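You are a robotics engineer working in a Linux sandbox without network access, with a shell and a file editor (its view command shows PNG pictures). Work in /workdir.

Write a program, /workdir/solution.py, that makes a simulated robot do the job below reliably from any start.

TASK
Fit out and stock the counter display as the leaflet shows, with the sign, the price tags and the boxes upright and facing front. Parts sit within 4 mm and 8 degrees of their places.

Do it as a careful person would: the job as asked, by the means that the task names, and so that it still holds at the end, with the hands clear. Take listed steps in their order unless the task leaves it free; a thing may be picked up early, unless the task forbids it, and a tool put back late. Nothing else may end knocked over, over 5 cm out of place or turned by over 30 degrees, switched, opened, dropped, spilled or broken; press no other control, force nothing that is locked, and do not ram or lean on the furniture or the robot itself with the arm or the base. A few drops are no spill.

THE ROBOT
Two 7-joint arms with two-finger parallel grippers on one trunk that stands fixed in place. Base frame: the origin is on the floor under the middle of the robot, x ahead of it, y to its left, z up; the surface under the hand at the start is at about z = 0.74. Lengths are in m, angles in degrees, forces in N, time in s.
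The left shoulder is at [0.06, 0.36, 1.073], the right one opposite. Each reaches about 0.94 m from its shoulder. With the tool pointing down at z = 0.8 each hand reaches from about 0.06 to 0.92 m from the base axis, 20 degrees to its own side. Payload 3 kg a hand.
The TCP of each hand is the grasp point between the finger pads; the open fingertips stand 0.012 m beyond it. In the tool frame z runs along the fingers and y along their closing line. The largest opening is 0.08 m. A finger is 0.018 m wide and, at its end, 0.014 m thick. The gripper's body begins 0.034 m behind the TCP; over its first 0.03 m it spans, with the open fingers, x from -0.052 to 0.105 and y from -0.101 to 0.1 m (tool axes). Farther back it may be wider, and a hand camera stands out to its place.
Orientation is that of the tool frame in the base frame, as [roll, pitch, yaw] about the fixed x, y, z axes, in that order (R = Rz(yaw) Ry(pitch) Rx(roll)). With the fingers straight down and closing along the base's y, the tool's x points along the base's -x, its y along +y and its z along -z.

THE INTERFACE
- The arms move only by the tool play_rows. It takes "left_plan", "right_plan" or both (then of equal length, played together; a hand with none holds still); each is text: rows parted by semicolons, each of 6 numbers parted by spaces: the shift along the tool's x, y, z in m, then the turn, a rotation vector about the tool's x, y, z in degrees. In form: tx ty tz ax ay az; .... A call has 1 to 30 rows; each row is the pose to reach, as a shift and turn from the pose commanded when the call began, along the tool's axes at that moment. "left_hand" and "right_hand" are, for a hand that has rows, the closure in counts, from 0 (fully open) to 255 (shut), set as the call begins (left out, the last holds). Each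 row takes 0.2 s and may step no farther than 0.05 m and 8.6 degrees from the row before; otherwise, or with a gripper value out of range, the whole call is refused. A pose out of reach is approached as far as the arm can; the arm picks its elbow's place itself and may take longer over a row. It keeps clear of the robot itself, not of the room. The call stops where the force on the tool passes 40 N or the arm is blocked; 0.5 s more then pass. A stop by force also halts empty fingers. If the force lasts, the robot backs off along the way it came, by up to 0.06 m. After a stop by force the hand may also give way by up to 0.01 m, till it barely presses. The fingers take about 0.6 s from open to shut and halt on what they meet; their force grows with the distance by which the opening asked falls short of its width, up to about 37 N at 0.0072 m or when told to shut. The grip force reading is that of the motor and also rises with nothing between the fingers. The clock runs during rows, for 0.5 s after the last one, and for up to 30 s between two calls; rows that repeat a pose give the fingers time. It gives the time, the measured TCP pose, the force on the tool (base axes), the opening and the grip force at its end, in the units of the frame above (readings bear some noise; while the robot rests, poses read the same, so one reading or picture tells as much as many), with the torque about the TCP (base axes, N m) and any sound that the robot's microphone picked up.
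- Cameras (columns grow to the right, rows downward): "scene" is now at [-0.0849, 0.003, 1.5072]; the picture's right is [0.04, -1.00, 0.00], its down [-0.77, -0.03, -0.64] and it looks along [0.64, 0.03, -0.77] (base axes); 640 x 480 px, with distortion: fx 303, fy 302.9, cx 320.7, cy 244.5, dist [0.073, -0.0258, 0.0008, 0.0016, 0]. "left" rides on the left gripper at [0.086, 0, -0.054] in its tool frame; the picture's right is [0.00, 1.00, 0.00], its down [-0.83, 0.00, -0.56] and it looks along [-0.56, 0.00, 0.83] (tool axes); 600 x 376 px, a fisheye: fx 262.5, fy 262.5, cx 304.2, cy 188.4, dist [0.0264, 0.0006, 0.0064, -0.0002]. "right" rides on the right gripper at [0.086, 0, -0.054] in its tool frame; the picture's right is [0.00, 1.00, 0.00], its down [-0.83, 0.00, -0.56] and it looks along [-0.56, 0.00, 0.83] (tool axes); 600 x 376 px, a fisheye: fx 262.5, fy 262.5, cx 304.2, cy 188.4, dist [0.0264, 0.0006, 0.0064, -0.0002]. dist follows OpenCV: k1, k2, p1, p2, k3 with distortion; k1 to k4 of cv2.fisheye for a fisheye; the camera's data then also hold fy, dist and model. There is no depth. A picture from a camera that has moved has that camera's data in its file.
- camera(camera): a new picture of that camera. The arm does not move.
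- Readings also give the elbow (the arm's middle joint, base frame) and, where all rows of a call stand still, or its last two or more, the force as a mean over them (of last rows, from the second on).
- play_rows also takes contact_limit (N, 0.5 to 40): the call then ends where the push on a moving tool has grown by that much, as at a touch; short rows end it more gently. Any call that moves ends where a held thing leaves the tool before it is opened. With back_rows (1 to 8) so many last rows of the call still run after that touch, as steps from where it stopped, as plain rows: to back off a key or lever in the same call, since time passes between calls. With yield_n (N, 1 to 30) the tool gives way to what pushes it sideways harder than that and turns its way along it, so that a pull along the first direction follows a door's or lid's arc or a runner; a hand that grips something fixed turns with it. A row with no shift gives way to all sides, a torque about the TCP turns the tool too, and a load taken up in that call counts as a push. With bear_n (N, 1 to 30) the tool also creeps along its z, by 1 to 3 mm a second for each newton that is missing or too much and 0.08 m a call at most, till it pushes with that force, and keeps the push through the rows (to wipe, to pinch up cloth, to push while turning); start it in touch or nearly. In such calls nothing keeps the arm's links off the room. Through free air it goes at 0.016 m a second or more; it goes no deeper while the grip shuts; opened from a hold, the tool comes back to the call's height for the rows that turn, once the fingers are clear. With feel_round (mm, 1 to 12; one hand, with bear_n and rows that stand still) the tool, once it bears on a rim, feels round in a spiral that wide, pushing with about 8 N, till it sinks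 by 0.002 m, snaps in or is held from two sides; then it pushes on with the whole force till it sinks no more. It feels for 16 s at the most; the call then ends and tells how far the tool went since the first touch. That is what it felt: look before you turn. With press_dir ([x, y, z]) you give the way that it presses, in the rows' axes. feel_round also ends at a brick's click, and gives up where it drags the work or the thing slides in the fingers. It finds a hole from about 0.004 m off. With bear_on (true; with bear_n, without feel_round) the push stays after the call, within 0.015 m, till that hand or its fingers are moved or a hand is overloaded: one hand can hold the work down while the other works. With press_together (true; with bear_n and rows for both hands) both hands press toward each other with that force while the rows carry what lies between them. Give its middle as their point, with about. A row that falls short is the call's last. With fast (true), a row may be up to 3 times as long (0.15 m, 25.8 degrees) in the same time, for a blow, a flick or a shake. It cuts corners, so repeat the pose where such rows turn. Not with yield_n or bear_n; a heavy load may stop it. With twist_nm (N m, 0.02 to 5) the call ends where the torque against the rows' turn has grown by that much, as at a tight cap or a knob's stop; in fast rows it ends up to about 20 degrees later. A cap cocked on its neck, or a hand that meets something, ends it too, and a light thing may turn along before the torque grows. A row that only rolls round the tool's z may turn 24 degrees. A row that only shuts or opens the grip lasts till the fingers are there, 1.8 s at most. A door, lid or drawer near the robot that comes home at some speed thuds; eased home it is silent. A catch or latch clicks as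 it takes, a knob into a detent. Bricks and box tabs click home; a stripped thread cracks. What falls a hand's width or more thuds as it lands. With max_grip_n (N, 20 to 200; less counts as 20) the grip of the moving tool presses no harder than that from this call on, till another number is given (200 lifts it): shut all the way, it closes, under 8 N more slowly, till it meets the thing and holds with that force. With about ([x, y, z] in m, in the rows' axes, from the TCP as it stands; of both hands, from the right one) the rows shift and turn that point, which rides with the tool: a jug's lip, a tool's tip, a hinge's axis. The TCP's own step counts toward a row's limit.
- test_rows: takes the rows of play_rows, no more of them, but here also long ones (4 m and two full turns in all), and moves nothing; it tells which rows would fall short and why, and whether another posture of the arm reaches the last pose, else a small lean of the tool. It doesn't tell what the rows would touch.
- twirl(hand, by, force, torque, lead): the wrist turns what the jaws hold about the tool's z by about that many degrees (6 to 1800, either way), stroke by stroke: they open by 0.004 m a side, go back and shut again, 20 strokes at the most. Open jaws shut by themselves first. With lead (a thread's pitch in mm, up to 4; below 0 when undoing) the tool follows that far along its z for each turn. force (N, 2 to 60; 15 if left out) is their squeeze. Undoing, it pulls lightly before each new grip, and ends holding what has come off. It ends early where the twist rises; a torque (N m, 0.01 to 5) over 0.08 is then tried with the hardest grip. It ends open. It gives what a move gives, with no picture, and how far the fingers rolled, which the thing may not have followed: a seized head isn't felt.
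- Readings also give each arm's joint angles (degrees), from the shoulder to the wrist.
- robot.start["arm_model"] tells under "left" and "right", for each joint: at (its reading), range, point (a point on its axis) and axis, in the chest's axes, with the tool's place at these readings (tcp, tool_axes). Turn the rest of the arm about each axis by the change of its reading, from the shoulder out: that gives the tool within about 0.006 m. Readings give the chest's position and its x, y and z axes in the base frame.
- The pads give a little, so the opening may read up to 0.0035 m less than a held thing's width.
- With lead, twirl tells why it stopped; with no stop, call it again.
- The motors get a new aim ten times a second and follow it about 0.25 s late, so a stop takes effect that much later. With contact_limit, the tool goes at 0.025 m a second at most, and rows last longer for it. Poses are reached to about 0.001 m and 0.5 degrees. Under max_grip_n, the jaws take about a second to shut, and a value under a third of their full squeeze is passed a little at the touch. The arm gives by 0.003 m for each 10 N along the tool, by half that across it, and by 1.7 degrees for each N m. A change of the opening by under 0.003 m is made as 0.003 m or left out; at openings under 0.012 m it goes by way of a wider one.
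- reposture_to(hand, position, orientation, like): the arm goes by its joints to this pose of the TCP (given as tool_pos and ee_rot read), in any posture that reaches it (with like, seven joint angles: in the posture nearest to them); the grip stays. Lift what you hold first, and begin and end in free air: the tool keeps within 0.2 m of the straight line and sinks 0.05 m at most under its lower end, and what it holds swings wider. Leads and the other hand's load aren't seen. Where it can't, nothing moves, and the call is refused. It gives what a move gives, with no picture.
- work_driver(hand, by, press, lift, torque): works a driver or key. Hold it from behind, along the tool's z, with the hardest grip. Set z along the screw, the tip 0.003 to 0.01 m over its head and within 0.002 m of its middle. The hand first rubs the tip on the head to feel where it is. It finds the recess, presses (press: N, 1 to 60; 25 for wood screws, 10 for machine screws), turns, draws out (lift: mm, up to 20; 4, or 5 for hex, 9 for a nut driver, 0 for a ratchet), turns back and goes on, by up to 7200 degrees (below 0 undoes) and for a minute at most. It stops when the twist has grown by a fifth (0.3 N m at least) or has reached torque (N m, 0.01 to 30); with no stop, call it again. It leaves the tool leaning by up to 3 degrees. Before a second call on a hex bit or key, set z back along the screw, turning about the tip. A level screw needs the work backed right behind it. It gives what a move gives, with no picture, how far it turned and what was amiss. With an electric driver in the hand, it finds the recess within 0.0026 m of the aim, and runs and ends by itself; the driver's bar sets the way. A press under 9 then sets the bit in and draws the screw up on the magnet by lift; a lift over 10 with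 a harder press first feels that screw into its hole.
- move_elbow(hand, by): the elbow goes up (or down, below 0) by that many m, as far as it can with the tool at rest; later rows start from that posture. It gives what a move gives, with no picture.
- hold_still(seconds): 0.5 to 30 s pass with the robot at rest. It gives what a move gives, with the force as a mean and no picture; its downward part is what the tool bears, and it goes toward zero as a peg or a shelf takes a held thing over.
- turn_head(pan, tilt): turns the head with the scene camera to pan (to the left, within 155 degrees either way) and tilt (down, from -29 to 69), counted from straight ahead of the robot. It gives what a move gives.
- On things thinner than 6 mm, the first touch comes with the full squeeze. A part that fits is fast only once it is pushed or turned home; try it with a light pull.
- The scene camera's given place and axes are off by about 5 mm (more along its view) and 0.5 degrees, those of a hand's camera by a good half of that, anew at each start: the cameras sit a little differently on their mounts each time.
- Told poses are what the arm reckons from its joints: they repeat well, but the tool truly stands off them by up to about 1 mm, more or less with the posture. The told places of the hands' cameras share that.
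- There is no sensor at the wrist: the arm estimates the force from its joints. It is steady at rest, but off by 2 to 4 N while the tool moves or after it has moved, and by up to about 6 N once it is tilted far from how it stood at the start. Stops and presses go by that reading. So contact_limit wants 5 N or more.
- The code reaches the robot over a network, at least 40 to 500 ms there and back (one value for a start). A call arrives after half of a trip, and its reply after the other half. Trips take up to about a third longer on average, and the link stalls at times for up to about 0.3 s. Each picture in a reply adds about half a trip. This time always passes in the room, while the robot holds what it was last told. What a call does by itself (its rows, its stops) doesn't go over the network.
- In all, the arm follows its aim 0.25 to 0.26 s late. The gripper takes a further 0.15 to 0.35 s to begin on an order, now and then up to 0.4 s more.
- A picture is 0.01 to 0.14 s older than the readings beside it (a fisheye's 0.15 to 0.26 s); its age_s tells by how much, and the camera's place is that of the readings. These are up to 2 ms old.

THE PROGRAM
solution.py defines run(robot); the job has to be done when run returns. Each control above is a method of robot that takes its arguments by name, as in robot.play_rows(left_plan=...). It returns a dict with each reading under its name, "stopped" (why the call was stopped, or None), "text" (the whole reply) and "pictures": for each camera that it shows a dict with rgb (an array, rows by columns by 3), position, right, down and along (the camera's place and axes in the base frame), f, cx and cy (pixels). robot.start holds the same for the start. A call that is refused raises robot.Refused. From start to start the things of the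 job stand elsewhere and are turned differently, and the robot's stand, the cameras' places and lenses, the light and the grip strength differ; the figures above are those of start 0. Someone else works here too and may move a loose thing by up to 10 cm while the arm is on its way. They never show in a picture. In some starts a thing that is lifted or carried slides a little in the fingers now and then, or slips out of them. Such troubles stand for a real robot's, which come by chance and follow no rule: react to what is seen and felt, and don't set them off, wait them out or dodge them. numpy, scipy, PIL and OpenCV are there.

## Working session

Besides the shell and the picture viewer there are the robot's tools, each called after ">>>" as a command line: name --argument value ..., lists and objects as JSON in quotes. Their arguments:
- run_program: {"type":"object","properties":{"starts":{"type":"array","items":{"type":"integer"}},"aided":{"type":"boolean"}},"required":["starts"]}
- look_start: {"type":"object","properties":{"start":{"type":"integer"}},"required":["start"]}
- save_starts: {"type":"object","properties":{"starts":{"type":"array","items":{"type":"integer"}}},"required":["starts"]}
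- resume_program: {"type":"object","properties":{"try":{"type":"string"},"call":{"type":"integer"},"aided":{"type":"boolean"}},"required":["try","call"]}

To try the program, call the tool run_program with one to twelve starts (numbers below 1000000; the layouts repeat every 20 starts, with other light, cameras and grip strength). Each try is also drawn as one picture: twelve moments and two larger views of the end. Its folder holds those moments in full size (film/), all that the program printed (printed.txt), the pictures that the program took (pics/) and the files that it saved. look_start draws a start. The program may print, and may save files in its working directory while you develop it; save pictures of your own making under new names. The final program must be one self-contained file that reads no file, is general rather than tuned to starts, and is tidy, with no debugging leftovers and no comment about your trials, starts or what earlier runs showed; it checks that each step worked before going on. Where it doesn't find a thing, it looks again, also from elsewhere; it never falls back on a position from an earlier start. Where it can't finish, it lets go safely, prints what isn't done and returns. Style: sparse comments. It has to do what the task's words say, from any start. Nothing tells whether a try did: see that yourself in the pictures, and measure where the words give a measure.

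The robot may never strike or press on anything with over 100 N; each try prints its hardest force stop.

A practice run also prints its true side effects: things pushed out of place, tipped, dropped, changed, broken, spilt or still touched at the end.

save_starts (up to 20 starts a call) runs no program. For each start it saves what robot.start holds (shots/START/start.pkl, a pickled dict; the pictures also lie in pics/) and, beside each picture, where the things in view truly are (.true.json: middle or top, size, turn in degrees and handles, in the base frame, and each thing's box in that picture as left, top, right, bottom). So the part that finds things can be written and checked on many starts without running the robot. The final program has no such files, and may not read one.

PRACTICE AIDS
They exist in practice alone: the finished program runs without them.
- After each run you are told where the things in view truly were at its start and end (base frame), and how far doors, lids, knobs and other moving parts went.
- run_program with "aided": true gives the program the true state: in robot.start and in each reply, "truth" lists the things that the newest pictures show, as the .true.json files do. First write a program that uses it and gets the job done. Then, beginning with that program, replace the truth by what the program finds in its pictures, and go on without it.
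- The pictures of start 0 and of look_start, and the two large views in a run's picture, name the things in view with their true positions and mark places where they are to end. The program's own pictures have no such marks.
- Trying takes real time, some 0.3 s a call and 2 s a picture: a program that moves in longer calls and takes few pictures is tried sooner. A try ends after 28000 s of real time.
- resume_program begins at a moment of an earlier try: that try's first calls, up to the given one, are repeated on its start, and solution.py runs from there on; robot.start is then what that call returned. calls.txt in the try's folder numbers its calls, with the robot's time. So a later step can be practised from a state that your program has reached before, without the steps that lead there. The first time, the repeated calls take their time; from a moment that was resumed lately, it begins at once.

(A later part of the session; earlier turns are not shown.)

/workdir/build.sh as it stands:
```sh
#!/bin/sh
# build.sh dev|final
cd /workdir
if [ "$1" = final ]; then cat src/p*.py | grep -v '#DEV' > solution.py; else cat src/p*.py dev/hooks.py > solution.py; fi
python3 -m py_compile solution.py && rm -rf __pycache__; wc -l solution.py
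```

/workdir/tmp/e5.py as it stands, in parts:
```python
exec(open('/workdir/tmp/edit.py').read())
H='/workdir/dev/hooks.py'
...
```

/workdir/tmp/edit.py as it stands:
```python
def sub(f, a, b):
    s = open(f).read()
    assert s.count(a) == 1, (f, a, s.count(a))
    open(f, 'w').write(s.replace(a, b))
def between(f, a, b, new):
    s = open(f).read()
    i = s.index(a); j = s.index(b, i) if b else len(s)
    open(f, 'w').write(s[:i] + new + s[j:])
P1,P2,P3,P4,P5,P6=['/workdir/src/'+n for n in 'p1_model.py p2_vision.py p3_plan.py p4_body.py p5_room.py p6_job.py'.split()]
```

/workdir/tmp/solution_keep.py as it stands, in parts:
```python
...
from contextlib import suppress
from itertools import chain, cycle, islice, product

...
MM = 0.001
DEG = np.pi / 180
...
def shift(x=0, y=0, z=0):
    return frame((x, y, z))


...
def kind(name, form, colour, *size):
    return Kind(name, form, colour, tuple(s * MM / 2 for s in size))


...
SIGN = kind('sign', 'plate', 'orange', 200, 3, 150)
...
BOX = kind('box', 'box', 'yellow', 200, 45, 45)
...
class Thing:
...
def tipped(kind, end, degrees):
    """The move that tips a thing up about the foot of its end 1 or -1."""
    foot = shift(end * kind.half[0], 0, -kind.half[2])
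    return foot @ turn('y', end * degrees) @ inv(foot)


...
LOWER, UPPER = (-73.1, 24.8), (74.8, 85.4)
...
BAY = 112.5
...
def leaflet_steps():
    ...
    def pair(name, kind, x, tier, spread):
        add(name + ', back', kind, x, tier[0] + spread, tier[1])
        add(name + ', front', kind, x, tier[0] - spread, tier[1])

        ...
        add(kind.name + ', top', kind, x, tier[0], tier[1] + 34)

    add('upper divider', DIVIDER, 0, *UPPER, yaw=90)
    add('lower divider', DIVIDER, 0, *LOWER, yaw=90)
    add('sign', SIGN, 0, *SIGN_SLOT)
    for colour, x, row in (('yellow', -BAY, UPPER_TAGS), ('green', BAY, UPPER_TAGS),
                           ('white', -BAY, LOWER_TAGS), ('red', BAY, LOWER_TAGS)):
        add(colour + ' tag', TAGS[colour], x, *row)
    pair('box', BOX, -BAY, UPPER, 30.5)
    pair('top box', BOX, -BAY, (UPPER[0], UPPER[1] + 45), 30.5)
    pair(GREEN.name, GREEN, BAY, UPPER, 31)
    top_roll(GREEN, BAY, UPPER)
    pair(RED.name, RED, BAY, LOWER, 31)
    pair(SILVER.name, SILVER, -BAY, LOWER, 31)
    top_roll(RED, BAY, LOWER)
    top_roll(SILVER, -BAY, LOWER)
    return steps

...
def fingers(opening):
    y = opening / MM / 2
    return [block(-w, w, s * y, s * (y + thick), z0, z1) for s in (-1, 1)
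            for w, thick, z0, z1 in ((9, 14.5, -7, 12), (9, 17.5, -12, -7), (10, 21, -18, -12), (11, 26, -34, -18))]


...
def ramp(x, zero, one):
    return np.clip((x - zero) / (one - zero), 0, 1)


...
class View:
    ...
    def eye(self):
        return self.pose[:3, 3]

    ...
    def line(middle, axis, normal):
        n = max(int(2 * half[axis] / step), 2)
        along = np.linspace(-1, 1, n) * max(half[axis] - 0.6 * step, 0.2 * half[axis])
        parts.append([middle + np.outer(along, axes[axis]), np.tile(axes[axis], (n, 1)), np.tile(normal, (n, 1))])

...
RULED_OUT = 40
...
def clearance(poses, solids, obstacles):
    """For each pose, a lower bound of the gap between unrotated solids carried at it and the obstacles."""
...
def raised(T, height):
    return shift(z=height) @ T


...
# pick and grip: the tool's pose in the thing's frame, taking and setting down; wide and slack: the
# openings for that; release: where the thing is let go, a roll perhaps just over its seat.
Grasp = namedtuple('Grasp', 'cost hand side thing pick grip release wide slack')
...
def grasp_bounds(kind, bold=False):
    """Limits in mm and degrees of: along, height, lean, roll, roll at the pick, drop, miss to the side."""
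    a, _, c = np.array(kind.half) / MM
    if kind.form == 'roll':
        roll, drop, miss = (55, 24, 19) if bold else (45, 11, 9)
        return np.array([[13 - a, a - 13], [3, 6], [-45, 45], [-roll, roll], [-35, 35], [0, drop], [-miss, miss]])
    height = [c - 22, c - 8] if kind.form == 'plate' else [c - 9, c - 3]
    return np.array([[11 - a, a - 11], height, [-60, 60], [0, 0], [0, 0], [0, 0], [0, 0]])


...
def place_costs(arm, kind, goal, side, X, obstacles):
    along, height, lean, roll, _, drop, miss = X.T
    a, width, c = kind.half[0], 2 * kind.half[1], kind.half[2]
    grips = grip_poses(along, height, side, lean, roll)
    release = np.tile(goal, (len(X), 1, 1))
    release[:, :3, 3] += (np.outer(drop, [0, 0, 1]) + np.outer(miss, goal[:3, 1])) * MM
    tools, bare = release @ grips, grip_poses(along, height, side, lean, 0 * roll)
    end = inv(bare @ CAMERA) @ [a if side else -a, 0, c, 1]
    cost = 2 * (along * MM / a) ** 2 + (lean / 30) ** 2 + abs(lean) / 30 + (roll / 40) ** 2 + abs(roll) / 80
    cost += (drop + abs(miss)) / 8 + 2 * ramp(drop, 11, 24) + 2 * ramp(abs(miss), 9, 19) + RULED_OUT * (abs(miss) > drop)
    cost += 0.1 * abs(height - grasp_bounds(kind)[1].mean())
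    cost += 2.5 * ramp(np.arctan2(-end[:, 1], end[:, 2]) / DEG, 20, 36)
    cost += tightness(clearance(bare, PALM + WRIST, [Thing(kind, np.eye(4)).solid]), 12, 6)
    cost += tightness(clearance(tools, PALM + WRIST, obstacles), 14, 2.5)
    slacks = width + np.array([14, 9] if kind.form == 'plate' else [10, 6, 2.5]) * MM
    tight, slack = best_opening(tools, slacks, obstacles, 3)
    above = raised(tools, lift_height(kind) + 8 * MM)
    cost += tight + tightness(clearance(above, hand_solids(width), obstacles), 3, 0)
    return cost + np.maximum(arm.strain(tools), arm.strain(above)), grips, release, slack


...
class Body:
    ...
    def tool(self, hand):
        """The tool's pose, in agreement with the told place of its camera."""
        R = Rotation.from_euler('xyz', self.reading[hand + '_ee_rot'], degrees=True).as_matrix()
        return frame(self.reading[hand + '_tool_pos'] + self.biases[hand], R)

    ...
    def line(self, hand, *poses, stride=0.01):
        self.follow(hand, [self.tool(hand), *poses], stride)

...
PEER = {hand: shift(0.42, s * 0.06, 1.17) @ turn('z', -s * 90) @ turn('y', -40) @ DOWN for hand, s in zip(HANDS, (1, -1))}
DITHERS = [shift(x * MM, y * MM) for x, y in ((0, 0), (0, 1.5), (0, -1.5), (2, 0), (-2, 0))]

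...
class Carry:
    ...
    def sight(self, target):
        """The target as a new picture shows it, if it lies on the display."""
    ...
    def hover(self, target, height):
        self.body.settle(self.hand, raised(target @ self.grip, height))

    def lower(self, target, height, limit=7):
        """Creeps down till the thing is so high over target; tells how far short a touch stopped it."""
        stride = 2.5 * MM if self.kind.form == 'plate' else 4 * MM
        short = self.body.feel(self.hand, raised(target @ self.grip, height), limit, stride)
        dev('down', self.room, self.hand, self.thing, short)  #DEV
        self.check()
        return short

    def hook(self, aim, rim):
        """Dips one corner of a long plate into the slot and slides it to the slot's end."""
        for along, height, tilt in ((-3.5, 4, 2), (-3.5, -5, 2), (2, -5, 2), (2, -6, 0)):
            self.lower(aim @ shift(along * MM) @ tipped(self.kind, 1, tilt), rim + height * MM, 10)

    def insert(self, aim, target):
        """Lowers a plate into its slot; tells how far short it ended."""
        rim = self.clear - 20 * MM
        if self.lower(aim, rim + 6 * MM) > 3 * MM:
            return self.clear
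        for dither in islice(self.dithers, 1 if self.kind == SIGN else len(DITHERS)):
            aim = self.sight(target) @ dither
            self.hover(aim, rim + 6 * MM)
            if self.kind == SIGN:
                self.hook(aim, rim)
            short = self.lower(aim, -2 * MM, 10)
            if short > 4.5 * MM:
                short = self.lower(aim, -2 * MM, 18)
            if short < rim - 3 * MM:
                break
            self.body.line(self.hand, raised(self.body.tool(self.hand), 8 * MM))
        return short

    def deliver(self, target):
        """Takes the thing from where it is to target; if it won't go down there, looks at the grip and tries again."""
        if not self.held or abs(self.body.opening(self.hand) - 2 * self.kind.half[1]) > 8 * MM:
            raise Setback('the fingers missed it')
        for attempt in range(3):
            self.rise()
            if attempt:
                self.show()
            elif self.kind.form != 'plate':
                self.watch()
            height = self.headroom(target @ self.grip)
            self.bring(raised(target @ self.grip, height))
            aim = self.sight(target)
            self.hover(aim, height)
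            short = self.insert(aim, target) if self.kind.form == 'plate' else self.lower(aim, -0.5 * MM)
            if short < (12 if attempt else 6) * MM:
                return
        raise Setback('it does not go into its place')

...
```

```bash
cd /workdir && cp -r src src_v16 && cat > tmp/e40.py <<'EOF'
exec(open('/workdir/tmp/edit.py').read())
sub(P1, "pair('box', BOX, -BAY, UPPER, 30.5)", "pair('box', BOX, -BAY, UPPER, 30.75)")
sub(P1, "UPPER[1] + 45), 30.5)", "UPPER[1] + 45), 30.75)")
sub(P3, """    height = [c - 22, c - 8] if kind.form == 'plate' else [c - 9, c - 3]
    return np.array([[11 - a, a - 11], height, [-60, 60], [0, 0], [0, 0], [0, 0], [0, 0]])
""", """    height, drop = ([c - 22, c - 8], 0) if kind.form == 'plate' else ([c - 9, c - 3], 24)
    return np.array([[11 - a, a - 11], height, [-60, 60], [0, 0], [0, 0], [0, drop], [0, 0]])
""")
sub(P3, """    cost += (drop + abs(miss)) / 8 + 2 * ramp(drop, 11, 24) + 2 * ramp(abs(miss), 9, 19) + RULED_OUT * (abs(miss) > drop)
    cost += 0.1 * abs(height - grasp_bounds(kind)[1].mean())
""", """    cost += drop / 14 + 0.1 * abs(height - grasp_bounds(kind)[1].mean())
    if kind.form == 'roll':
        cost += drop / 18 + abs(miss) / 8 + 2 * ramp(drop, 11, 24) + 2 * ramp(abs(miss), 9, 19) + RULED_OUT * (abs(miss) > drop)
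    # On letting go the jaws swing wide for a moment. A roll that they nudge rolls back, a box stays off its place.
    cost += (12 if kind == BOX else 1) * ramp(clearance(tools, fingers(width + 14 * MM), obstacles), 2 * MM, -3 * MM)
""")
sub(P3, "release: where the thing is let go, a roll perhaps just over its seat.", "release: where the thing is let go, just over its seat if the fingers lack room.")
sub(P6, "DITHERS = [shift(x * MM, y * MM) for x, y in ((0, 0), (0, 1.5), (0, -1.5), (2, 0), (-2, 0))]", "DITHERS = [shift(y=y * MM) for y in (0, 1.5, -1.5, 3, -3)]")
between(P6, "    def hook(self", "    def deliver(self", '''    def hook(self, aim, rim):
        """Dips one corner of a plate into the slot, slides it to the slot's end and levels it; tells whether it dipped."""
        tilt = tipped(self.kind, 1, 3.5 * MM / self.kind.half[0] / DEG)
        self.lower(aim @ shift(-3.5 * MM) @ tilt, rim + 4 * MM, 10)
        if self.lower(aim @ shift(-3.5 * MM) @ tilt, rim - 5 * MM, 10) > 3 * MM:
            return False
        self.lower(aim @ shift(2 * MM) @ tilt, rim - 5 * MM, 10)
        self.lower(aim @ shift(2 * MM), rim - 6 * MM, 10)
        return True

    def insert(self, aim, target):
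        """Lowers a plate into its slot, corner first if need be; tells how far short it ended."""
        rim = self.clear - 20 * MM
        if self.lower(aim, rim + 6 * MM) > 3 * MM:
            return self.clear
        for straight in [False] if self.kind == SIGN else [True, False, False, False]:
            aim, short = self.sight(target) @ (np.eye(4) if straight else next(self.dithers)), rim
            self.hover(aim, rim + 6 * MM)
            if straight or self.hook(aim, rim):
                short = self.lower(aim, -2 * MM, 10)
                if short > 4.5 * MM:
                    short = self.lower(aim, -2 * MM, 18)
            if not rim - 3 * MM < short < rim + 4.5 * MM:
                break
            self.body.line(self.hand, raised(self.body.tool(self.hand), 8 * MM))
        return short

''')
sub(P1, "from itertools import chain, cycle, islice, product", "from itertools import chain, cycle, product")
EOF
python3 tmp/e40.py && ./build.sh dev && cat tmp/t11.py && cat tmp/t25.py | head -40
```

```text
1644 solution.py
exec(open('/workdir/dev/lib.py').read())
W=load('tmp/worlds.pkl'); KK={k.name:k for k in KN.values()}; KK[GREEN.name]=GREEN
thr=float(sys.argv[1])
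for n in map(int,sys.argv[2:]):
    D,th,L=W[n]; things=[Thing(KK[k],T) for k,T in th]; st=load(f'data/{n}/start.pkl'); chains={h:Arm(st,h) for h in('left','right')}; done=[]
    T0=time.time(); steps=leaflet_steps()
    others=lambda x:placed(D,DISPLAY)+[t.solid for t in things+done if t is not x]+[block(0,2000,-1000,1000,700,748)]
    def show(name,g):
        t=g.thing; z=g.grip[:3,2]; tool=g.release@g.grip; o=others(t); q=chains[g.hand].solve(np.array([t.pose@g.pick,tool]))[0]/DEG; r=offset(goal,g.release)/MM
        if g.cost>thr: print('%2d %-18s %s c%4.1f s%3.0f cam%+d ln%3.0f rl%3.0f dr%2.0f,%2.0f sl%4.1f f%4.1f b%4.1f elb %3.0f %3.0f j7 %4.0f %4.0f'%(n,name,g.hand[0],g.cost,g.grip[0,3]/MM,np.sign(g.grip[0,0]),np.arcsin(z[0])/DEG,np.arctan2(z[1],-z[2])/DEG,r[2],r[1],g.slack/MM,clearance(tool[None],fingers(g.slack),o)[0]/MM,clearance(tool[None],PALM+WRIST,o)[0]/MM,*q[:,3],*q[:,6]))
    for pl in steps:
        mine=[t for t in things if t.kind==pl.kind]; goal=D@pl.pose
        g=choose_grasp(chains,mine,goal,others); t=g.thing if g else mine[0]
        if g: show(pl.name,g)
        if not g or g.cost>14:
            goal=D@[p for p in steps if p.name=='silver roll, front'][0].pose
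            g=choose_grasp(chains,mine,goal,others)
            if g and pl.kind.form=='roll':
                show('  stage',g); t=g.thing; t.pose=goal; goal=D@pl.pose; g=choose_grasp(chains,[t],goal,others)
            if g: show(pl.name,g)
            else: print(n,pl.name,'NONE')
        things.remove(t); done.append(Thing(t.kind,D@pl.pose))
    print(n,'time %.0f'%(time.time()-T0))
import glob,re,sys
for run in sorted(sum([glob.glob('runs/'+a) for a in sys.argv[1:]],[])):
    out=[];cur=None
    for l in open(run+'/log.txt'):
        m=re.match(r'([a-z ,]+): [lr] c',l)
        if m:
            cur=None
            if 'roll' not in m.group(1) and 'box' not in m.group(1): cur=[''.join(w[0] for w in m.group(1).split())+':']; out.append(cur)
        m=re.search(r'down .*short(\S+)',l)
        if m and cur is not None and float(m.group(1))>4.5: cur.append('%.0f'%float(m.group(1)))
        if cur is not None and 'shown' in l: cur.append('S')
    print(run[5:],' | '.join(' '.join(c) for c in out if len(c)>1))
```

```bash
cd /workdir && python3 tmp/t25.py '016_*' && timeout 500 python3 tmp/t11.py 0 0 3 14 | grep -E 'box|NONE|time'
```

```text
016_start65 yt: 16 | rt: 15
016_start70 
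016_start71 gt: 13 S 17 | wt: 16
016_start74 s: 5 30 30 S 31 31 S
016_start75 yt: 8 S | gt: 10 S | wt: 18 18 18 18 18 12 S 11 9 | wt: 16
016_start76 wt: 16
016_start77 
016_start78 yt: 11 S
016_start79 ud: 17 17 16 15 14 13 12 9 S 11 9 | wt: 16 15 17 17
016_start80 yt: 24 24 24 24 24 24 24 24 22 9 S
016_start81 
016_start82 
 0 box, back          l c 1.7 s-40 cam-1 ln  0 rl  0 dr 0, 0 sl55.0 f26.2 b14.3 elb 129 125 j7    2   31
 0 box, front         l c 3.3 s-30 cam-1 ln  2 rl  0 dr20, 0 sl55.0 f 3.1 b14.0 elb 119 117 j7  -25   38
 0 top box, back      l c 1.9 s-33 cam-1 ln -0 rl  0 dr 0, 0 sl55.0 f27.0 b14.4 elb 126 123 j7   -8   31
 0 top box, front     l c 2.8 s-26 cam-1 ln  0 rl  0 dr21, 0 sl55.0 f 2.9 b18.8 elb 122 114 j7  -14   36
0 time 207
 3 box, back          l c 1.9 s-39 cam-1 ln  0 rl  0 dr 0, 0 sl55.0 f26.2 b13.9 elb 106  80 j7  -22  -80
 3 box, front         l c 3.5 s-33 cam-1 ln  0 rl  0 dr21, 0 sl55.0 f 3.0 b14.3 elb 113  98 j7   -8  -78
 3 top box, back      l c 1.5 s-33 cam-1 ln -0 rl  0 dr 0, 0 sl55.0 f27.0 b14.0 elb 109  79 j7  -13  -79
 3 top box, front     l c 3.6 s-68 cam-1 ln  0 rl  0 dr21, 0 sl55.0 f 3.1 b49.1 elb 122  99 j7    2  -81
3 time 94
14 box, back          l c 2.0 s-40 cam-1 ln  0 rl  0 dr 0, 0 sl55.0 f26.2 b14.0 elb  95  66 j7  -20  -76
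14 box, front         l c 3.7 s-33 cam-1 ln  0 rl  0 dr19, 0 sl55.0 f 3.0 b14.0 elb 103  88 j7   -7  -74
14 top box, back      l c 1.5 s-32 cam-1 ln  0 rl  0 dr 0, 0 sl55.0 f27.0 b14.0 elb  99  65 j7  -11  -75
14 top box, front     l c 4.2 s-84 cam-1 ln  0 rl  0 dr21, 0 sl55.0 f 3.0 b49.0 elb 116  91 j7    2  -78
14 time 136
```

>>> run_program --starts '[83,84,85,86,89,90,91,92,93,94,98,99]' --aided true

```text
start 83: the program ran to its end; ended at 2670 s after 1077 calls; force stops 0; side effects: none; picture: runs/024_start83/film.png
truly, at the start (base frame, m): counter display middle [0.675, 0.076, 0.797], turned -90.0 degrees; white price tag middle [0.371, 0.005, 0.779], turned -94.0 degrees; red price tag middle [0.385, 0.224, 0.779], turned -94.0 degrees; yellow price tag middle [0.364, -0.105, 0.779], turned -94.0 degrees; green price tag middle [0.378, 0.115, 0.779], turned -94.0 degrees; shelf divider middle [0.444, 0.231, 0.784], turned -94.0 degrees; shelf divider middle [0.421, -0.119, 0.784], turned -94.0 degrees; header sign middle [0.432, 0.056, 0.825], turned -94.0 degrees; mini cling film roll middle [0.47, 0.404, 0.767], turned 6.0 degrees; mini cling film roll middle [0.465, 0.492, 0.767], turned 2.0 degrees; mini cling film roll middle [0.459, 0.58, 0.767], turned 5.0 degrees; mini cling film box middle [0.696, 0.398, 0.766], turned 5.0 degrees; mini cling film box middle [0.691, 0.473, 0.766], turned 3.0 degrees; mini cling film box middle [0.687, 0.548, 0.766], turned 4.0 degrees; mini cling film box middle [0.682, 0.623, 0.766], turned 2.0 degrees; snack bag roll middle [0.529, -0.272, 0.767], turned -178.0 degrees
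truly, at the end (base frame, m): counter display middle [0.675, 0.076, 0.797], turned -90.0 degrees; white price tag middle [0.402, 0.042, 0.768], turned -94.0 degrees; red price tag middle [0.384, 0.225, 0.779], turned -94.0 degrees; yellow price tag middle [0.677, 0.188, 0.838], turned -90.0 degrees; green price tag middle [0.677, -0.037, 0.838], turned -90.0 degrees; shelf divider middle [0.751, 0.077, 0.859], turned -180.0 degrees; shelf divider middle [0.602, 0.076, 0.798], turned -180.0 degrees; header sign middle [0.823, 0.076, 0.9], turned -90.0 degrees; mini cling film roll middle [0.47, 0.404, 0.767], turned 6.0 degrees; mini cling film roll middle [0.465, 0.492, 0.767], turned 2.0 degrees; mini cling film roll middle [0.459, 0.58, 0.767], turned 5.0 degrees; mini cling film box middle [0.696, 0.398, 0.766], turned 5.0 degrees; mini cling film box middle [0.691, 0.473, 0.766], turned 3.0 degrees; mini cling film box middle [0.687, 0.548, 0.766], turned 4.0 degrees; mini cling film box middle [0.682, 0.623, 0.766], turned 2.0 degrees; snack bag roll middle [0.529, -0.272, 0.767], turned -178.0 degrees
white tag: stopped in row 5 (left hand): the held thing left the tool; the commanded pose is now the measured one
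white tag: it was not found
white tag: it was not found
white tag: it was not found
white tag: it was not found
white tag: it was not found
white tag: it was not found
white tag: it was not found
Stopping: gave up on the white tag
Not done: white tag; red tag; box, back; box, front; top box, back; top box, front; green roll, back; green roll, front; green roll, top; red roll, back; red roll, front; silver roll, back; silver roll, front; red roll, top; silver roll, top

start 84: the program ran to its end; ended at 1446 s after 667 calls; force stops 0; side effects: none; picture: runs/024_start84/film.png
truly, at the start (base frame, m): counter display middle [0.58, 0.059, 0.797], turned -90.0 degrees; white price tag middle [0.314, 0.021, 0.779], turned -88.0 degrees; red price tag middle [0.305, 0.241, 0.779], turned -88.0 degrees; yellow price tag middle [0.319, -0.089, 0.779], turned -88.0 degrees; green price tag middle [0.31, 0.131, 0.779], turned -88.0 degrees; shelf divider middle [0.363, 0.254, 0.784], turned -88.0 degrees; shelf divider middle [0.377, -0.096, 0.784], turned -88.0 degrees; header sign middle [0.37, 0.079, 0.825], turned -88.0 degrees; mini cling film roll middle [0.41, 0.409, 0.767], turned 4.0 degrees; mini cling film roll middle [0.407, 0.497, 0.767], turned 0.0 degrees; mini cling film roll middle [0.404, 0.585, 0.767], turned 3.0 degrees; mini cling film box middle [0.636, 0.397, 0.766], turned 3.0 degrees; mini cling film box middle [0.633, 0.472, 0.766], turned 1.0 degrees; mini cling film box middle [0.631, 0.547, 0.766], turned 3.0 degrees; mini cling film box middle [0.628, 0.622, 0.766], turned 1.0 degrees; snack bag roll middle [0.4, -0.257, 0.767], turned -177.0 degrees
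truly, at the end (base frame, m): counter display middle [0.58, 0.059, 0.797], turned -90.0 degrees; white price tag middle [0.433, 0.17, 0.777], turned -90.0 degrees; red price tag middle [0.434, -0.054, 0.777], turned -90.0 degrees; yellow price tag middle [0.581, 0.172, 0.838], turned -90.0 degrees; green price tag middle [0.582, -0.053, 0.838], turned -90.0 degrees; shelf divider middle [0.506, 0.059, 0.798], turned 0.0 degrees; shelf divider middle [0.655, 0.06, 0.859], turned -180.0 degrees; header sign middle [0.727, 0.059, 0.9], turned -90.0 degrees; mini cling film roll middle [0.537, 0.173, 0.787], turned 90.0 degrees; mini cling film roll middle [0.506, 0.172, 0.82], turned -90.0 degrees; mini cling film roll middle [0.474, 0.171, 0.787], turned -90.0 degrees; mini cling film box middle [0.621, 0.173, 0.892], turned -89.0 degrees; mini cling film box middle [0.623, 0.173, 0.847], turned -89.0 degrees; mini cling film box middle [0.685, 0.173, 0.892], turned -89.0 degrees; snack bag roll middle [0.539, -0.054, 0.787], turned 90.0 degrees; snack bag roll middle [0.475, -0.055, 0.787], turned 90.0 degrees
The display is fitted out and stocked.

start 85: the program ran to its end; ended at 1483 s after 687 calls; force stops 0; side effects: none; picture: runs/024_start85/film.png
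truly, at the start (base frame, m): counter display middle [0.577, 0.054, 0.797], turned -91.0 degrees; white price tag middle [0.316, -0.004, 0.779], turned -88.0 degrees; red price tag middle [0.309, 0.216, 0.779], turned -88.0 degrees; yellow price tag middle [0.319, -0.114, 0.779], turned -88.0 degrees; green price tag middle [0.312, 0.106, 0.779], turned -88.0 degrees; shelf divider middle [0.367, 0.228, 0.784], turned -88.0 degrees; shelf divider middle [0.378, -0.122, 0.784], turned -88.0 degrees; header sign middle [0.372, 0.053, 0.825], turned -88.0 degrees; mini cling film roll middle [0.414, 0.41, 0.767], turned 0.0 degrees; mini cling film roll middle [0.417, 0.498, 0.767], turned -4.0 degrees; mini cling film roll middle [0.42, 0.586, 0.767], turned -1.0 degrees; mini cling film box middle [0.639, 0.382, 0.766], turned -1.0 degrees; mini cling film box middle [0.641, 0.457, 0.766], turned -3.0 degrees; mini cling film box middle [0.643, 0.532, 0.766], turned -1.0 degrees; mini cling film box middle [0.646, 0.607, 0.766], turned -3.0 degrees; snack bag roll middle [0.452, -0.283, 0.767], turned -178.0 degrees
truly, at the end (base frame, m): counter display middle [0.577, 0.054, 0.797], turned -91.0 degrees; white price tag middle [0.434, 0.17, 0.777], turned -91.0 degrees; red price tag middle [0.429, -0.056, 0.777], turned -91.0 degrees; yellow price tag middle [0.581, 0.166, 0.838], turned -92.0 degrees; green price tag middle [0.577, -0.06, 0.838], turned -92.0 degrees; shelf divider middle [0.505, 0.055, 0.798], turned -1.0 degrees; shelf divider middle [0.652, 0.052, 0.859], turned 179.0 degrees; header sign middle [0.723, 0.05, 0.9], turned -91.0 degrees; mini cling film roll middle [0.538, 0.169, 0.787], turned 89.0 degrees; mini cling film roll middle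 [0.475, 0.17, 0.787], turned 89.0 degrees; mini cling film roll middle [0.507, 0.169, 0.821], turned -91.0 degrees; mini cling film box middle [0.624, 0.167, 0.892], turned -91.0 degrees; mini cling film box middle [0.625, 0.167, 0.847], turned -91.0 degrees; mini cling film box middle [0.686, 0.165, 0.892], turned -91.0 degrees; snack bag roll middle [0.533, -0.058, 0.787], turned -91.0 degrees; snack bag roll middle [0.47, -0.057, 0.787], turned 89.0 degrees
The display is fitted out and stocked.

start 86: the program ran to its end; ended at 1294 s after 656 calls; force stops 0; side effects: none; picture: runs/024_start86/film.png
truly, at the start (base frame, m): counter display middle [0.584, 0.145, 0.797], turned -91.0 degrees; white price tag middle [0.314, 0.073, 0.779], turned -90.0 degrees; red price tag middle [0.314, 0.293, 0.779], turned -90.0 degrees; yellow price tag middle [0.314, -0.037, 0.779], turned -90.0 degrees; green price tag middle [0.314, 0.183, 0.779], turned -90.0 degrees; shelf divider middle [0.372, 0.303, 0.784], turned -90.0 degrees; shelf divider middle [0.372, -0.047, 0.784], turned -90.0 degrees; header sign middle [0.372, 0.128, 0.825], turned -90.0 degrees; mini cling film roll middle [0.412, 0.467, 0.767], turned 0.0 degrees; mini cling film roll middle [0.415, 0.555, 0.767], turned -4.0 degrees; mini cling film roll middle [0.417, 0.643, 0.767], turned -1.0 degrees; mini cling film box middle [0.637, 0.44, 0.766], turned -1.0 degrees; mini cling film box middle [0.639, 0.515, 0.766], turned -3.0 degrees; mini cling film box middle [0.641, 0.59, 0.766], turned -1.0 degrees; mini cling film box middle [0.643, 0.665, 0.766], turned -3.0 degrees; snack bag roll middle [0.428, -0.205, 0.767], turned 178.0 degrees
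truly, at the end (base frame, m): counter display middle [0.584, 0.145, 0.797], turned -91.0 degrees; white price tag middle [0.439, 0.259, 0.777], turned -91.0 degrees; red price tag middle [0.437, 0.033, 0.777], turned -91.0 degrees; yellow price tag middle [0.587, 0.258, 0.838], turned -91.0 degrees; green price tag middle [0.585, 0.033, 0.838], turned -91.0 degrees; shelf divider middle [0.512, 0.145, 0.798], turned 0.0 degrees; shelf divider middle [0.659, 0.144, 0.859], turned 179.0 degrees; header sign middle [0.729, 0.143, 0.9], turned -91.0 degrees; mini cling film roll middle [0.512, 0.261, 0.821], turned -91.0 degrees; mini cling film roll middle [0.481, 0.257, 0.787], turned 89.0 degrees; mini cling film roll middle [0.544, 0.258, 0.787], turned -91.0 degrees; mini cling film box middle [0.629, 0.258, 0.892], turned -90.0 degrees; mini cling film box middle [0.629, 0.259, 0.847], turned -90.0 degrees; mini cling film box middle [0.692, 0.257, 0.892], turned -92.0 degrees; mini cling film box middle [0.692, 0.257, 0.847], turned -91.0 degrees; snack bag roll middle [0.51, 0.032, 0.82], turned 89.0 degrees
The display is fitted out and stocked.

start 89: the program ran to its end; ended at 1399 s after 660 calls; force stops 0; side effects: none; picture: runs/024_start89/film.png
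truly, at the start (base frame, m): counter display middle [0.631, 0.111, 0.797], turned -90.0 degrees; white price tag middle [0.367, 0.069, 0.779], turned -90.0 degrees; red price tag middle [0.368, 0.289, 0.779], turned -90.0 degrees; yellow price tag middle [0.367, -0.041, 0.779], turned -90.0 degrees; green price tag middle [0.368, 0.179, 0.779], turned -90.0 degrees; shelf divider middle [0.426, 0.299, 0.784], turned -90.0 degrees; shelf divider middle [0.425, -0.051, 0.784], turned -90.0 degrees; header sign middle [0.425, 0.124, 0.825], turned -90.0 degrees; mini cling film roll middle [0.463, 0.45, 0.767], turned 3.0 degrees; mini cling film roll middle [0.462, 0.538, 0.767], turned -1.0 degrees; mini cling film roll middle [0.46, 0.626, 0.767], turned 2.0 degrees; mini cling film box middle [0.689, 0.434, 0.766], turned 2.0 degrees; mini cling film box middle [0.687, 0.509, 0.766], turned 0.0 degrees; mini cling film box middle [0.686, 0.584, 0.766], turned 2.0 degrees; mini cling film box middle [0.685, 0.659, 0.766], turned 0.0 degrees; snack bag roll middle [0.499, -0.198, 0.767], turned -178.0 degrees
truly, at the end (base frame, m): counter display middle [0.63, 0.112, 0.797], turned -90.0 degrees; white price tag middle [0.484, 0.225, 0.777], turned -90.0 degrees; red price tag middle [0.482, 0.001, 0.777], turned -90.0 degrees; yellow price tag middle [0.632, 0.225, 0.838], turned -90.0 degrees; green price tag middle [0.631, 0.0, 0.838], turned -90.0 degrees; shelf divider middle [0.555, 0.113, 0.798], turned 0.0 degrees; shelf divider middle [0.704, 0.111, 0.859], turned 179.0 degrees; header sign middle [0.777, 0.11, 0.9], turned -90.0 degrees; mini cling film roll middle [0.589, 0.225, 0.787], turned -90.0 degrees; mini cling film roll middle [0.557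, 0.224, 0.821], turned -90.0 degrees; mini cling film roll middle [0.526, 0.225, 0.787], turned -90.0 degrees; mini cling film box middle [0.673, 0.224, 0.892], turned -90.0 degrees; mini cling film box middle [0.673, 0.223, 0.847], turned -90.0 degrees; mini cling film box middle [0.735, 0.224, 0.892], turned -91.0 degrees; snack bag roll middle [0.587, -0.001, 0.787], turned -90.0 degrees; snack bag roll middle [0.555, -0.003, 0.82], turned 90.0 degrees
The display is fitted out and stocked.

start 90: the program ran to its end; ended at 1300 s after 645 calls; force stops 0; side effects: none; picture: runs/024_start90/film.png
truly, at the start (base frame, m): counter display middle [0.613, 0.019, 0.797], turned -93.0 degrees; white price tag middle [0.327, -0.029, 0.779], turned -90.0 degrees; red price tag middle [0.329, 0.191, 0.779], turned -90.0 degrees; yellow price tag middle [0.327, -0.139, 0.779], turned -90.0 degrees; green price tag middle [0.328, 0.081, 0.779], turned -90.0 degrees; shelf divider middle [0.387, 0.201, 0.784], turned -90.0 degrees; shelf divider middle [0.385, -0.149, 0.784], turned -90.0 degrees; header sign middle [0.386, 0.026, 0.825], turned -90.0 degrees; mini cling film roll middle [0.4, 0.379, 0.767], turned 0.0 degrees; mini cling film roll middle [0.403, 0.467, 0.767], turned -4.0 degrees; mini cling film roll middle [0.407, 0.555, 0.767], turned -1.0 degrees; mini cling film box middle [0.624, 0.351, 0.766], turned -1.0 degrees; mini cling film box middle [0.627, 0.426, 0.766], turned -3.0 degrees; mini cling film box middle [0.63, 0.501, 0.766], turned -2.0 degrees; mini cling film box middle [0.632, 0.576, 0.766], turned -4.0 degrees; snack bag roll middle [0.5, -0.33, 0.767], turned -177.0 degrees
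truly, at the end (base frame, m): counter display middle [0.613, 0.019, 0.797], turned -93.0 degrees; white price tag middle [0.472, 0.139, 0.777], turned -93.0 degrees; red price tag middle [0.462, -0.087, 0.777], turned -93.0 degrees; yellow price tag middle [0.62, 0.132, 0.838], turned -93.0 degrees; green price tag middle [0.609, -0.093, 0.838], turned -93.0 degrees; shelf divider middle [0.539, 0.022, 0.798], turned -3.0 degrees; shelf divider middle [0.687, 0.015, 0.859], turned 177.0 degrees; header sign middle [0.761, 0.012, 0.9], turned -93.0 degrees; mini cling film roll middle [0.577, 0.136, 0.787], turned 87.0 degrees; mini cling film roll middle [0.513, 0.139, 0.787], turned 87.0 degrees; mini cling film roll middle [0.545, 0.137, 0.821], turned -93.0 degrees; mini cling film box middle [0.724, 0.128, 0.892], turned -93.0 degrees; mini cling film box middle [0.663, 0.132, 0.892], turned -92.0 degrees; mini cling film box middle [0.662, 0.131, 0.847], turned -92.0 degrees; snack bag roll middle [0.566, -0.092, 0.787], turned -93.0 degrees; snack bag roll middle [0.502, -0.089, 0.787], turned 87.0 degrees
The display is fitted out and stocked.

start 91: the program ran to its end; ended at 1324 s after 679 calls; force stops 0; side effects: none; picture: runs/024_start91/film.png
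truly, at the start (base frame, m): counter display middle [0.632, 0.096, 0.797], turned -91.0 degrees; white price tag middle [0.373, 0.02, 0.779], turned -90.0 degrees; red price tag middle [0.373, 0.24, 0.779], turned -90.0 degrees; yellow price tag middle [0.373, -0.09, 0.779], turned -90.0 degrees; green price tag middle [0.373, 0.13, 0.779], turned -90.0 degrees; shelf divider middle [0.431, 0.25, 0.784], turned -90.0 degrees; shelf divider middle [0.431, -0.1, 0.784], turned -90.0 degrees; header sign middle [0.431, 0.075, 0.825], turned -90.0 degrees; mini cling film roll middle [0.469, 0.413, 0.767], turned 1.0 degrees; mini cling film roll middle [0.471, 0.501, 0.767], turned -3.0 degrees; mini cling film roll middle [0.473, 0.589, 0.767], turned 0.0 degrees; mini cling film box middle [0.693, 0.387, 0.766], turned 0.0 degrees; mini cling film box middle [0.695, 0.462, 0.766], turned -2.0 degrees; mini cling film box middle [0.697, 0.537, 0.766], turned -1.0 degrees; mini cling film box middle [0.698, 0.612, 0.766], turned -3.0 degrees; snack bag roll middle [0.464, -0.256, 0.767], turned -178.0 degrees
truly, at the end (base frame, m): counter display middle [0.632, 0.096, 0.797], turned -91.0 degrees; white price tag middle [0.488, 0.213, 0.777], turned -91.0 degrees; red price tag middle [0.483, -0.013, 0.777], turned -91.0 degrees; yellow price tag middle [0.636, 0.209, 0.838], turned -91.0 degrees; green price tag middle [0.631, -0.017, 0.838], turned -91.0 degrees; shelf divider middle [0.558, 0.097, 0.798], turned -1.0 degrees; shelf divider middle [0.706, 0.095, 0.859], turned 179.0 degrees; header sign middle [0.778, 0.093, 0.9], turned -91.0 degrees; mini cling film roll middle [0.593, 0.212, 0.787], turned -91.0 degrees; mini cling film roll middle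 [0.561, 0.212, 0.82], turned -91.0 degrees; mini cling film roll middle [0.529, 0.212, 0.787], turned -91.0 degrees; mini cling film box middle [0.678, 0.208, 0.892], turned -91.0 degrees; mini cling film box middle [0.678, 0.209, 0.847], turned -91.0 degrees; mini cling film box middle [0.739, 0.207, 0.892], turned -91.0 degrees; snack bag roll middle [0.587, -0.016, 0.787], turned -91.0 degrees; snack bag roll middle [0.524, -0.015, 0.787], turned 89.0 degrees
The display is fitted out and stocked.

start 92: the program ran to its end; ended at 1332 s after 668 calls; force stops 0; side effects: none; picture: runs/024_start92/film.png
truly, at the start (base frame, m): counter display middle [0.65, 0.175, 0.797], turned -87.0 degrees; white price tag middle [0.358, 0.076, 0.779], turned -90.0 degrees; red price tag middle [0.359, 0.296, 0.779], turned -90.0 degrees; yellow price tag middle [0.358, -0.034, 0.779], turned -90.0 degrees; green price tag middle [0.358, 0.186, 0.779], turned -90.0 degrees; shelf divider middle [0.417, 0.306, 0.784], turned -90.0 degrees; shelf divider middle [0.416, -0.044, 0.784], turned -90.0 degrees; header sign middle [0.416, 0.131, 0.825], turned -90.0 degrees; mini cling film roll middle [0.473, 0.517, 0.767], turned 5.0 degrees; mini cling film roll middle [0.468, 0.605, 0.767], turned 1.0 degrees; mini cling film roll middle [0.464, 0.693, 0.767], turned 4.0 degrees; mini cling film box middle [0.698, 0.508, 0.766], turned 4.0 degrees; mini cling film box middle [0.695, 0.583, 0.766], turned 2.0 degrees; mini cling film box middle [0.691, 0.658, 0.766], turned 3.0 degrees; mini cling film box middle [0.687, 0.733, 0.766], turned 1.0 degrees; snack bag roll middle [0.583, -0.155, 0.767], turned -178.0 degrees
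truly, at the end (base frame, m): counter display middle [0.649, 0.176, 0.797], turned -87.0 degrees; white price tag middle [0.497, 0.281, 0.777], turned -87.0 degrees; red price tag middle [0.509, 0.055, 0.777], turned -87.0 degrees; yellow price tag middle [0.645, 0.288, 0.838], turned -87.0 degrees; green price tag middle [0.657, 0.064, 0.838], turned -87.0 degrees; shelf divider middle [0.723, 0.179, 0.859], turned 3.0 degrees; shelf divider middle [0.575, 0.172, 0.798], turned -177.0 degrees; header sign middle [0.794, 0.183, 0.9], turned -87.0 degrees; mini cling film roll middle [0.57, 0.283, 0.821], turned -87.0 degrees; mini cling film roll middle [0.538, 0.281, 0.787], turned -87.0 degrees; mini cling film roll middle [0.601, 0.286, 0.787], turned -87.0 degrees; mini cling film box middle [0.686, 0.29, 0.892], turned -87.0 degrees; mini cling film box middle [0.686, 0.29, 0.847], turned -87.0 degrees; mini cling film box middle [0.75, 0.294, 0.892], turned -88.0 degrees; mini cling film box middle [0.75, 0.293, 0.847], turned -87.0 degrees; snack bag roll middle [0.581, 0.059, 0.82], turned -87.0 degrees
red roll, back: the fingers met something
The display is fitted out and stocked.

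start 93: the program ran to its end; ended at 1343 s after 676 calls; force stops 0; side effects: none; picture: runs/024_start93/film.png
truly, at the start (base frame, m): counter display middle [0.599, 0.038, 0.797], turned -87.0 degrees; white price tag middle [0.298, -0.023, 0.779], turned -90.0 degrees; red price tag middle [0.297, 0.197, 0.779], turned -90.0 degrees; yellow price tag middle [0.298, -0.133, 0.779], turned -90.0 degrees; green price tag middle [0.297, 0.087, 0.779], turned -90.0 degrees; shelf divider middle [0.355, 0.207, 0.784], turned -90.0 degrees; shelf divider middle [0.356, -0.143, 0.784], turned -90.0 degrees; header sign middle [0.356, 0.032, 0.825], turned -90.0 degrees; mini cling film roll middle [0.408, 0.356, 0.767], turned 1.0 degrees; mini cling film roll middle [0.409, 0.444, 0.767], turned -3.0 degrees; mini cling film roll middle [0.41, 0.532, 0.767], turned 0.0 degrees; mini cling film box middle [0.633, 0.333, 0.766], turned 0.0 degrees; mini cling film box middle [0.634, 0.408, 0.766], turned -2.0 degrees; mini cling film box middle [0.634, 0.483, 0.766], turned 0.0 degrees; mini cling film box middle [0.635, 0.558, 0.766], turned -2.0 degrees; snack bag roll middle [0.445, -0.329, 0.767], turned -175.0 degrees
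truly, at the end (base frame, m): counter display middle [0.599, 0.038, 0.797], turned -87.0 degrees; white price tag middle [0.447, 0.143, 0.777], turned -87.0 degrees; red price tag middle [0.459, -0.081, 0.777], turned -87.0 degrees; yellow price tag middle [0.595, 0.151, 0.838], turned -86.0 degrees; green price tag middle [0.607, -0.074, 0.838], turned -87.0 degrees; shelf divider middle [0.526, 0.034, 0.798], turned 3.0 degrees; shelf divider middle [0.673, 0.042, 0.859], turned -177.0 degrees; header sign middle [0.746, 0.045, 0.9], turned -87.0 degrees; mini cling film roll middle [0.552, 0.149, 0.787], turned -87.0 degrees; mini cling film roll middle [0.488, 0.145, 0.787], turned 93.0 degrees; mini cling film roll middle [0.52, 0.147, 0.82], turned -87.0 degrees; mini cling film box middle [0.638, 0.153, 0.892], turned -87.0 degrees; mini cling film box middle [0.637, 0.152, 0.847], turned -87.0 degrees; mini cling film box middle [0.7, 0.156, 0.892], turned -87.0 degrees; snack bag roll middle [0.563, -0.078, 0.787], turned 93.0 degrees; snack bag roll middle [0.5, -0.081, 0.787], turned 93.0 degrees
box, front: stopped in row 4 (left hand): the held thing left the tool; the commanded pose is now the measured one
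The display is fitted out and stocked.

start 94: the program ran to its end; ended at 1266 s after 624 calls; force stops 0; side effects: none; picture: runs/024_start94/film.png
truly, at the start (base frame, m): counter display middle [0.69, 0.01, 0.797], turned -91.0 degrees; white price tag middle [0.431, -0.029, 0.779], turned -90.0 degrees; red price tag middle [0.431, 0.191, 0.779], turned -90.0 degrees; yellow price tag middle [0.431, -0.139, 0.779], turned -90.0 degrees; green price tag middle [0.431, 0.081, 0.779], turned -90.0 degrees; shelf divider middle [0.489, 0.202, 0.784], turned -90.0 degrees; shelf divider middle [0.489, -0.148, 0.784], turned -90.0 degrees; header sign middle [0.489, 0.027, 0.825], turned -90.0 degrees; mini cling film roll middle [0.515, 0.365, 0.767], turned 1.0 degrees; mini cling film roll middle [0.517, 0.453, 0.767], turned -3.0 degrees; mini cling film roll middle [0.518, 0.541, 0.767], turned 0.0 degrees; mini cling film box middle [0.74, 0.341, 0.766], turned 0.0 degrees; mini cling film box middle [0.741, 0.416, 0.766], turned -2.0 degrees; mini cling film box middle [0.742, 0.491, 0.766], turned 0.0 degrees; mini cling film box middle [0.744, 0.566, 0.766], turned -2.0 degrees; snack bag roll middle [0.528, -0.3, 0.767], turned -179.0 degrees
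truly, at the end (base frame, m): counter display middle [0.69, 0.01, 0.797], turned -91.0 degrees; white price tag middle [0.546, 0.125, 0.777], turned -91.0 degrees; red price tag middle [0.542, -0.101, 0.777], turned -91.0 degrees; yellow price tag middle [0.694, 0.123, 0.838], turned -91.0 degrees; green price tag middle [0.69, -0.103, 0.838], turned -91.0 degrees; shelf divider middle [0.765, 0.009, 0.859], turned -1.0 degrees; shelf divider middle [0.616, 0.011, 0.798], turned 179.0 degrees; header sign middle [0.837, 0.007, 0.9], turned -91.0 degrees; mini cling film roll middle [0.587, 0.124, 0.787], turned 89.0 degrees; mini cling film roll middle [0.618, 0.124, 0.821], turned -91.0 degrees; mini cling film roll middle [0.65, 0.123, 0.787], turned -91.0 degrees; mini cling film box middle [0.735, 0.123, 0.892], turned -91.0 degrees; mini cling film box middle [0.736, 0.122, 0.847], turned -90.0 degrees; mini cling film box middle [0.798, 0.122, 0.892], turned -91.0 degrees; snack bag roll middle [0.615, -0.102, 0.82], turned -91.0 degrees; snack bag roll middle [0.583, -0.101, 0.787], turned 89.0 degrees
The display is fitted out and stocked.

start 98: the program ran to its end; ended at 1321 s after 665 calls; force stops 0; side effects: none; picture: runs/024_start98/film.png
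truly, at the start (base frame, m): counter display middle [0.591, 0.157, 0.797], turned -93.0 degrees; white price tag middle [0.323, 0.12, 0.779], turned -90.0 degrees; red price tag middle [0.323, 0.34, 0.779], turned -90.0 degrees; yellow price tag middle [0.323, 0.01, 0.779], turned -90.0 degrees; green price tag middle [0.323, 0.23, 0.779], turned -90.0 degrees; shelf divider middle [0.381, 0.35, 0.784], turned -90.0 degrees; shelf divider middle [0.381, 0.0, 0.784], turned -90.0 degrees; header sign middle [0.381, 0.175, 0.825], turned -90.0 degrees; mini cling film roll middle [0.425, 0.507, 0.767], turned 6.0 degrees; mini cling film roll middle [0.419, 0.595, 0.767], turned 2.0 degrees; mini cling film roll middle [0.412, 0.683, 0.767], turned 5.0 degrees; mini cling film box middle [0.651, 0.503, 0.766], turned 5.0 degrees; mini cling film box middle [0.646, 0.578, 0.766], turned 3.0 degrees; mini cling film box middle [0.64, 0.653, 0.766], turned 5.0 degrees; mini cling film box middle [0.635, 0.728, 0.766], turned 3.0 degrees; snack bag roll middle [0.462, -0.16, 0.767], turned 178.0 degrees
truly, at the end (base frame, m): counter display middle [0.591, 0.157, 0.797], turned -93.0 degrees; white price tag middle [0.45, 0.276, 0.777], turned -93.0 degrees; red price tag middle [0.44, 0.05, 0.777], turned -93.0 degrees; yellow price tag middle [0.598, 0.269, 0.838], turned -93.0 degrees; green price tag middle [0.588, 0.045, 0.838], turned -93.0 degrees; shelf divider middle [0.519, 0.16, 0.798], turned -3.0 degrees; shelf divider middle [0.666, 0.153, 0.859], turned 178.0 degrees; header sign middle [0.736, 0.149, 0.9], turned -93.0 degrees; mini cling film roll middle [0.523, 0.274, 0.821], turned -93.0 degrees; mini cling film roll middle [0.491, 0.274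, 0.787], turned -93.0 degrees; mini cling film roll middle [0.555, 0.27, 0.787], turned -93.0 degrees; mini cling film box middle [0.704, 0.264, 0.847], turned -93.0 degrees; mini cling film box middle [0.701, 0.265, 0.892], turned -93.0 degrees; mini cling film box middle [0.641, 0.267, 0.892], turned -92.0 degrees; mini cling film box middle [0.639, 0.268, 0.847], turned -93.0 degrees; snack bag roll middle [0.513, 0.046, 0.821], turned -93.0 degrees
The display is fitted out and stocked.

start 99: the program ran to its end; ended at 1374 s after 651 calls; force stops 0; side effects: none; picture: runs/024_start99/film.png
truly, at the start (base frame, m): counter display middle [0.706, 0.05, 0.797], turned -91.0 degrees; white price tag middle [0.433, -0.024, 0.779], turned -83.0 degrees; red price tag middle [0.408, 0.194, 0.779], turned -83.0 degrees; yellow price tag middle [0.446, -0.134, 0.779], turned -83.0 degrees; green price tag middle [0.421, 0.085, 0.779], turned -83.0 degrees; shelf divider middle [0.465, 0.211, 0.784], turned -83.0 degrees; shelf divider middle [0.505, -0.137, 0.784], turned -83.0 degrees; header sign middle [0.485, 0.037, 0.825], turned -83.0 degrees; mini cling film roll middle [0.515, 0.374, 0.767], turned 2.0 degrees; mini cling film roll middle [0.515, 0.462, 0.767], turned -2.0 degrees; mini cling film roll middle [0.515, 0.55, 0.767], turned 1.0 degrees; mini cling film box middle [0.74, 0.354, 0.766], turned 1.0 degrees; mini cling film box middle [0.74, 0.429, 0.766], turned -1.0 degrees; mini cling film box middle [0.74, 0.504, 0.766], turned 1.0 degrees; mini cling film box middle [0.74, 0.579, 0.766], turned -1.0 degrees; snack bag roll middle [0.566, -0.327, 0.767], turned -179.0 degrees
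truly, at the end (base frame, m): counter display middle [0.706, 0.05, 0.797], turned -91.0 degrees; white price tag middle [0.561, 0.164, 0.777], turned -91.0 degrees; red price tag middle [0.558, -0.06, 0.777], turned -91.0 degrees; yellow price tag middle [0.709, 0.162, 0.838], turned -91.0 degrees; green price tag middle [0.706, -0.063, 0.838], turned -91.0 degrees; shelf divider middle [0.781, 0.049, 0.859], turned 179.0 degrees; shelf divider middle [0.633, 0.051, 0.798], turned 179.0 degrees; header sign middle [0.852, 0.047, 0.9], turned -91.0 degrees; mini cling film roll middle [0.634, 0.165, 0.821], turned -91.0 degrees; mini cling film roll middle [0.602, 0.165, 0.787], turned -91.0 degrees; mini cling film roll middle [0.665, 0.164, 0.787], turned -91.0 degrees; mini cling film box middle [0.751, 0.163, 0.892], turned -91.0 degrees; mini cling film box middle [0.751, 0.161, 0.847], turned -91.0 degrees; mini cling film box middle [0.813, 0.162, 0.892], turned -91.0 degrees; snack bag roll middle [0.663, -0.063, 0.787], turned -91.0 degrees; snack bag roll middle [0.599, -0.062, 0.787], turned -91.0 degrees
box, front: stopped in row 8 (left hand): the held thing left the tool; the commanded pose is now the measured one
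The display is fitted out and stocked.
```

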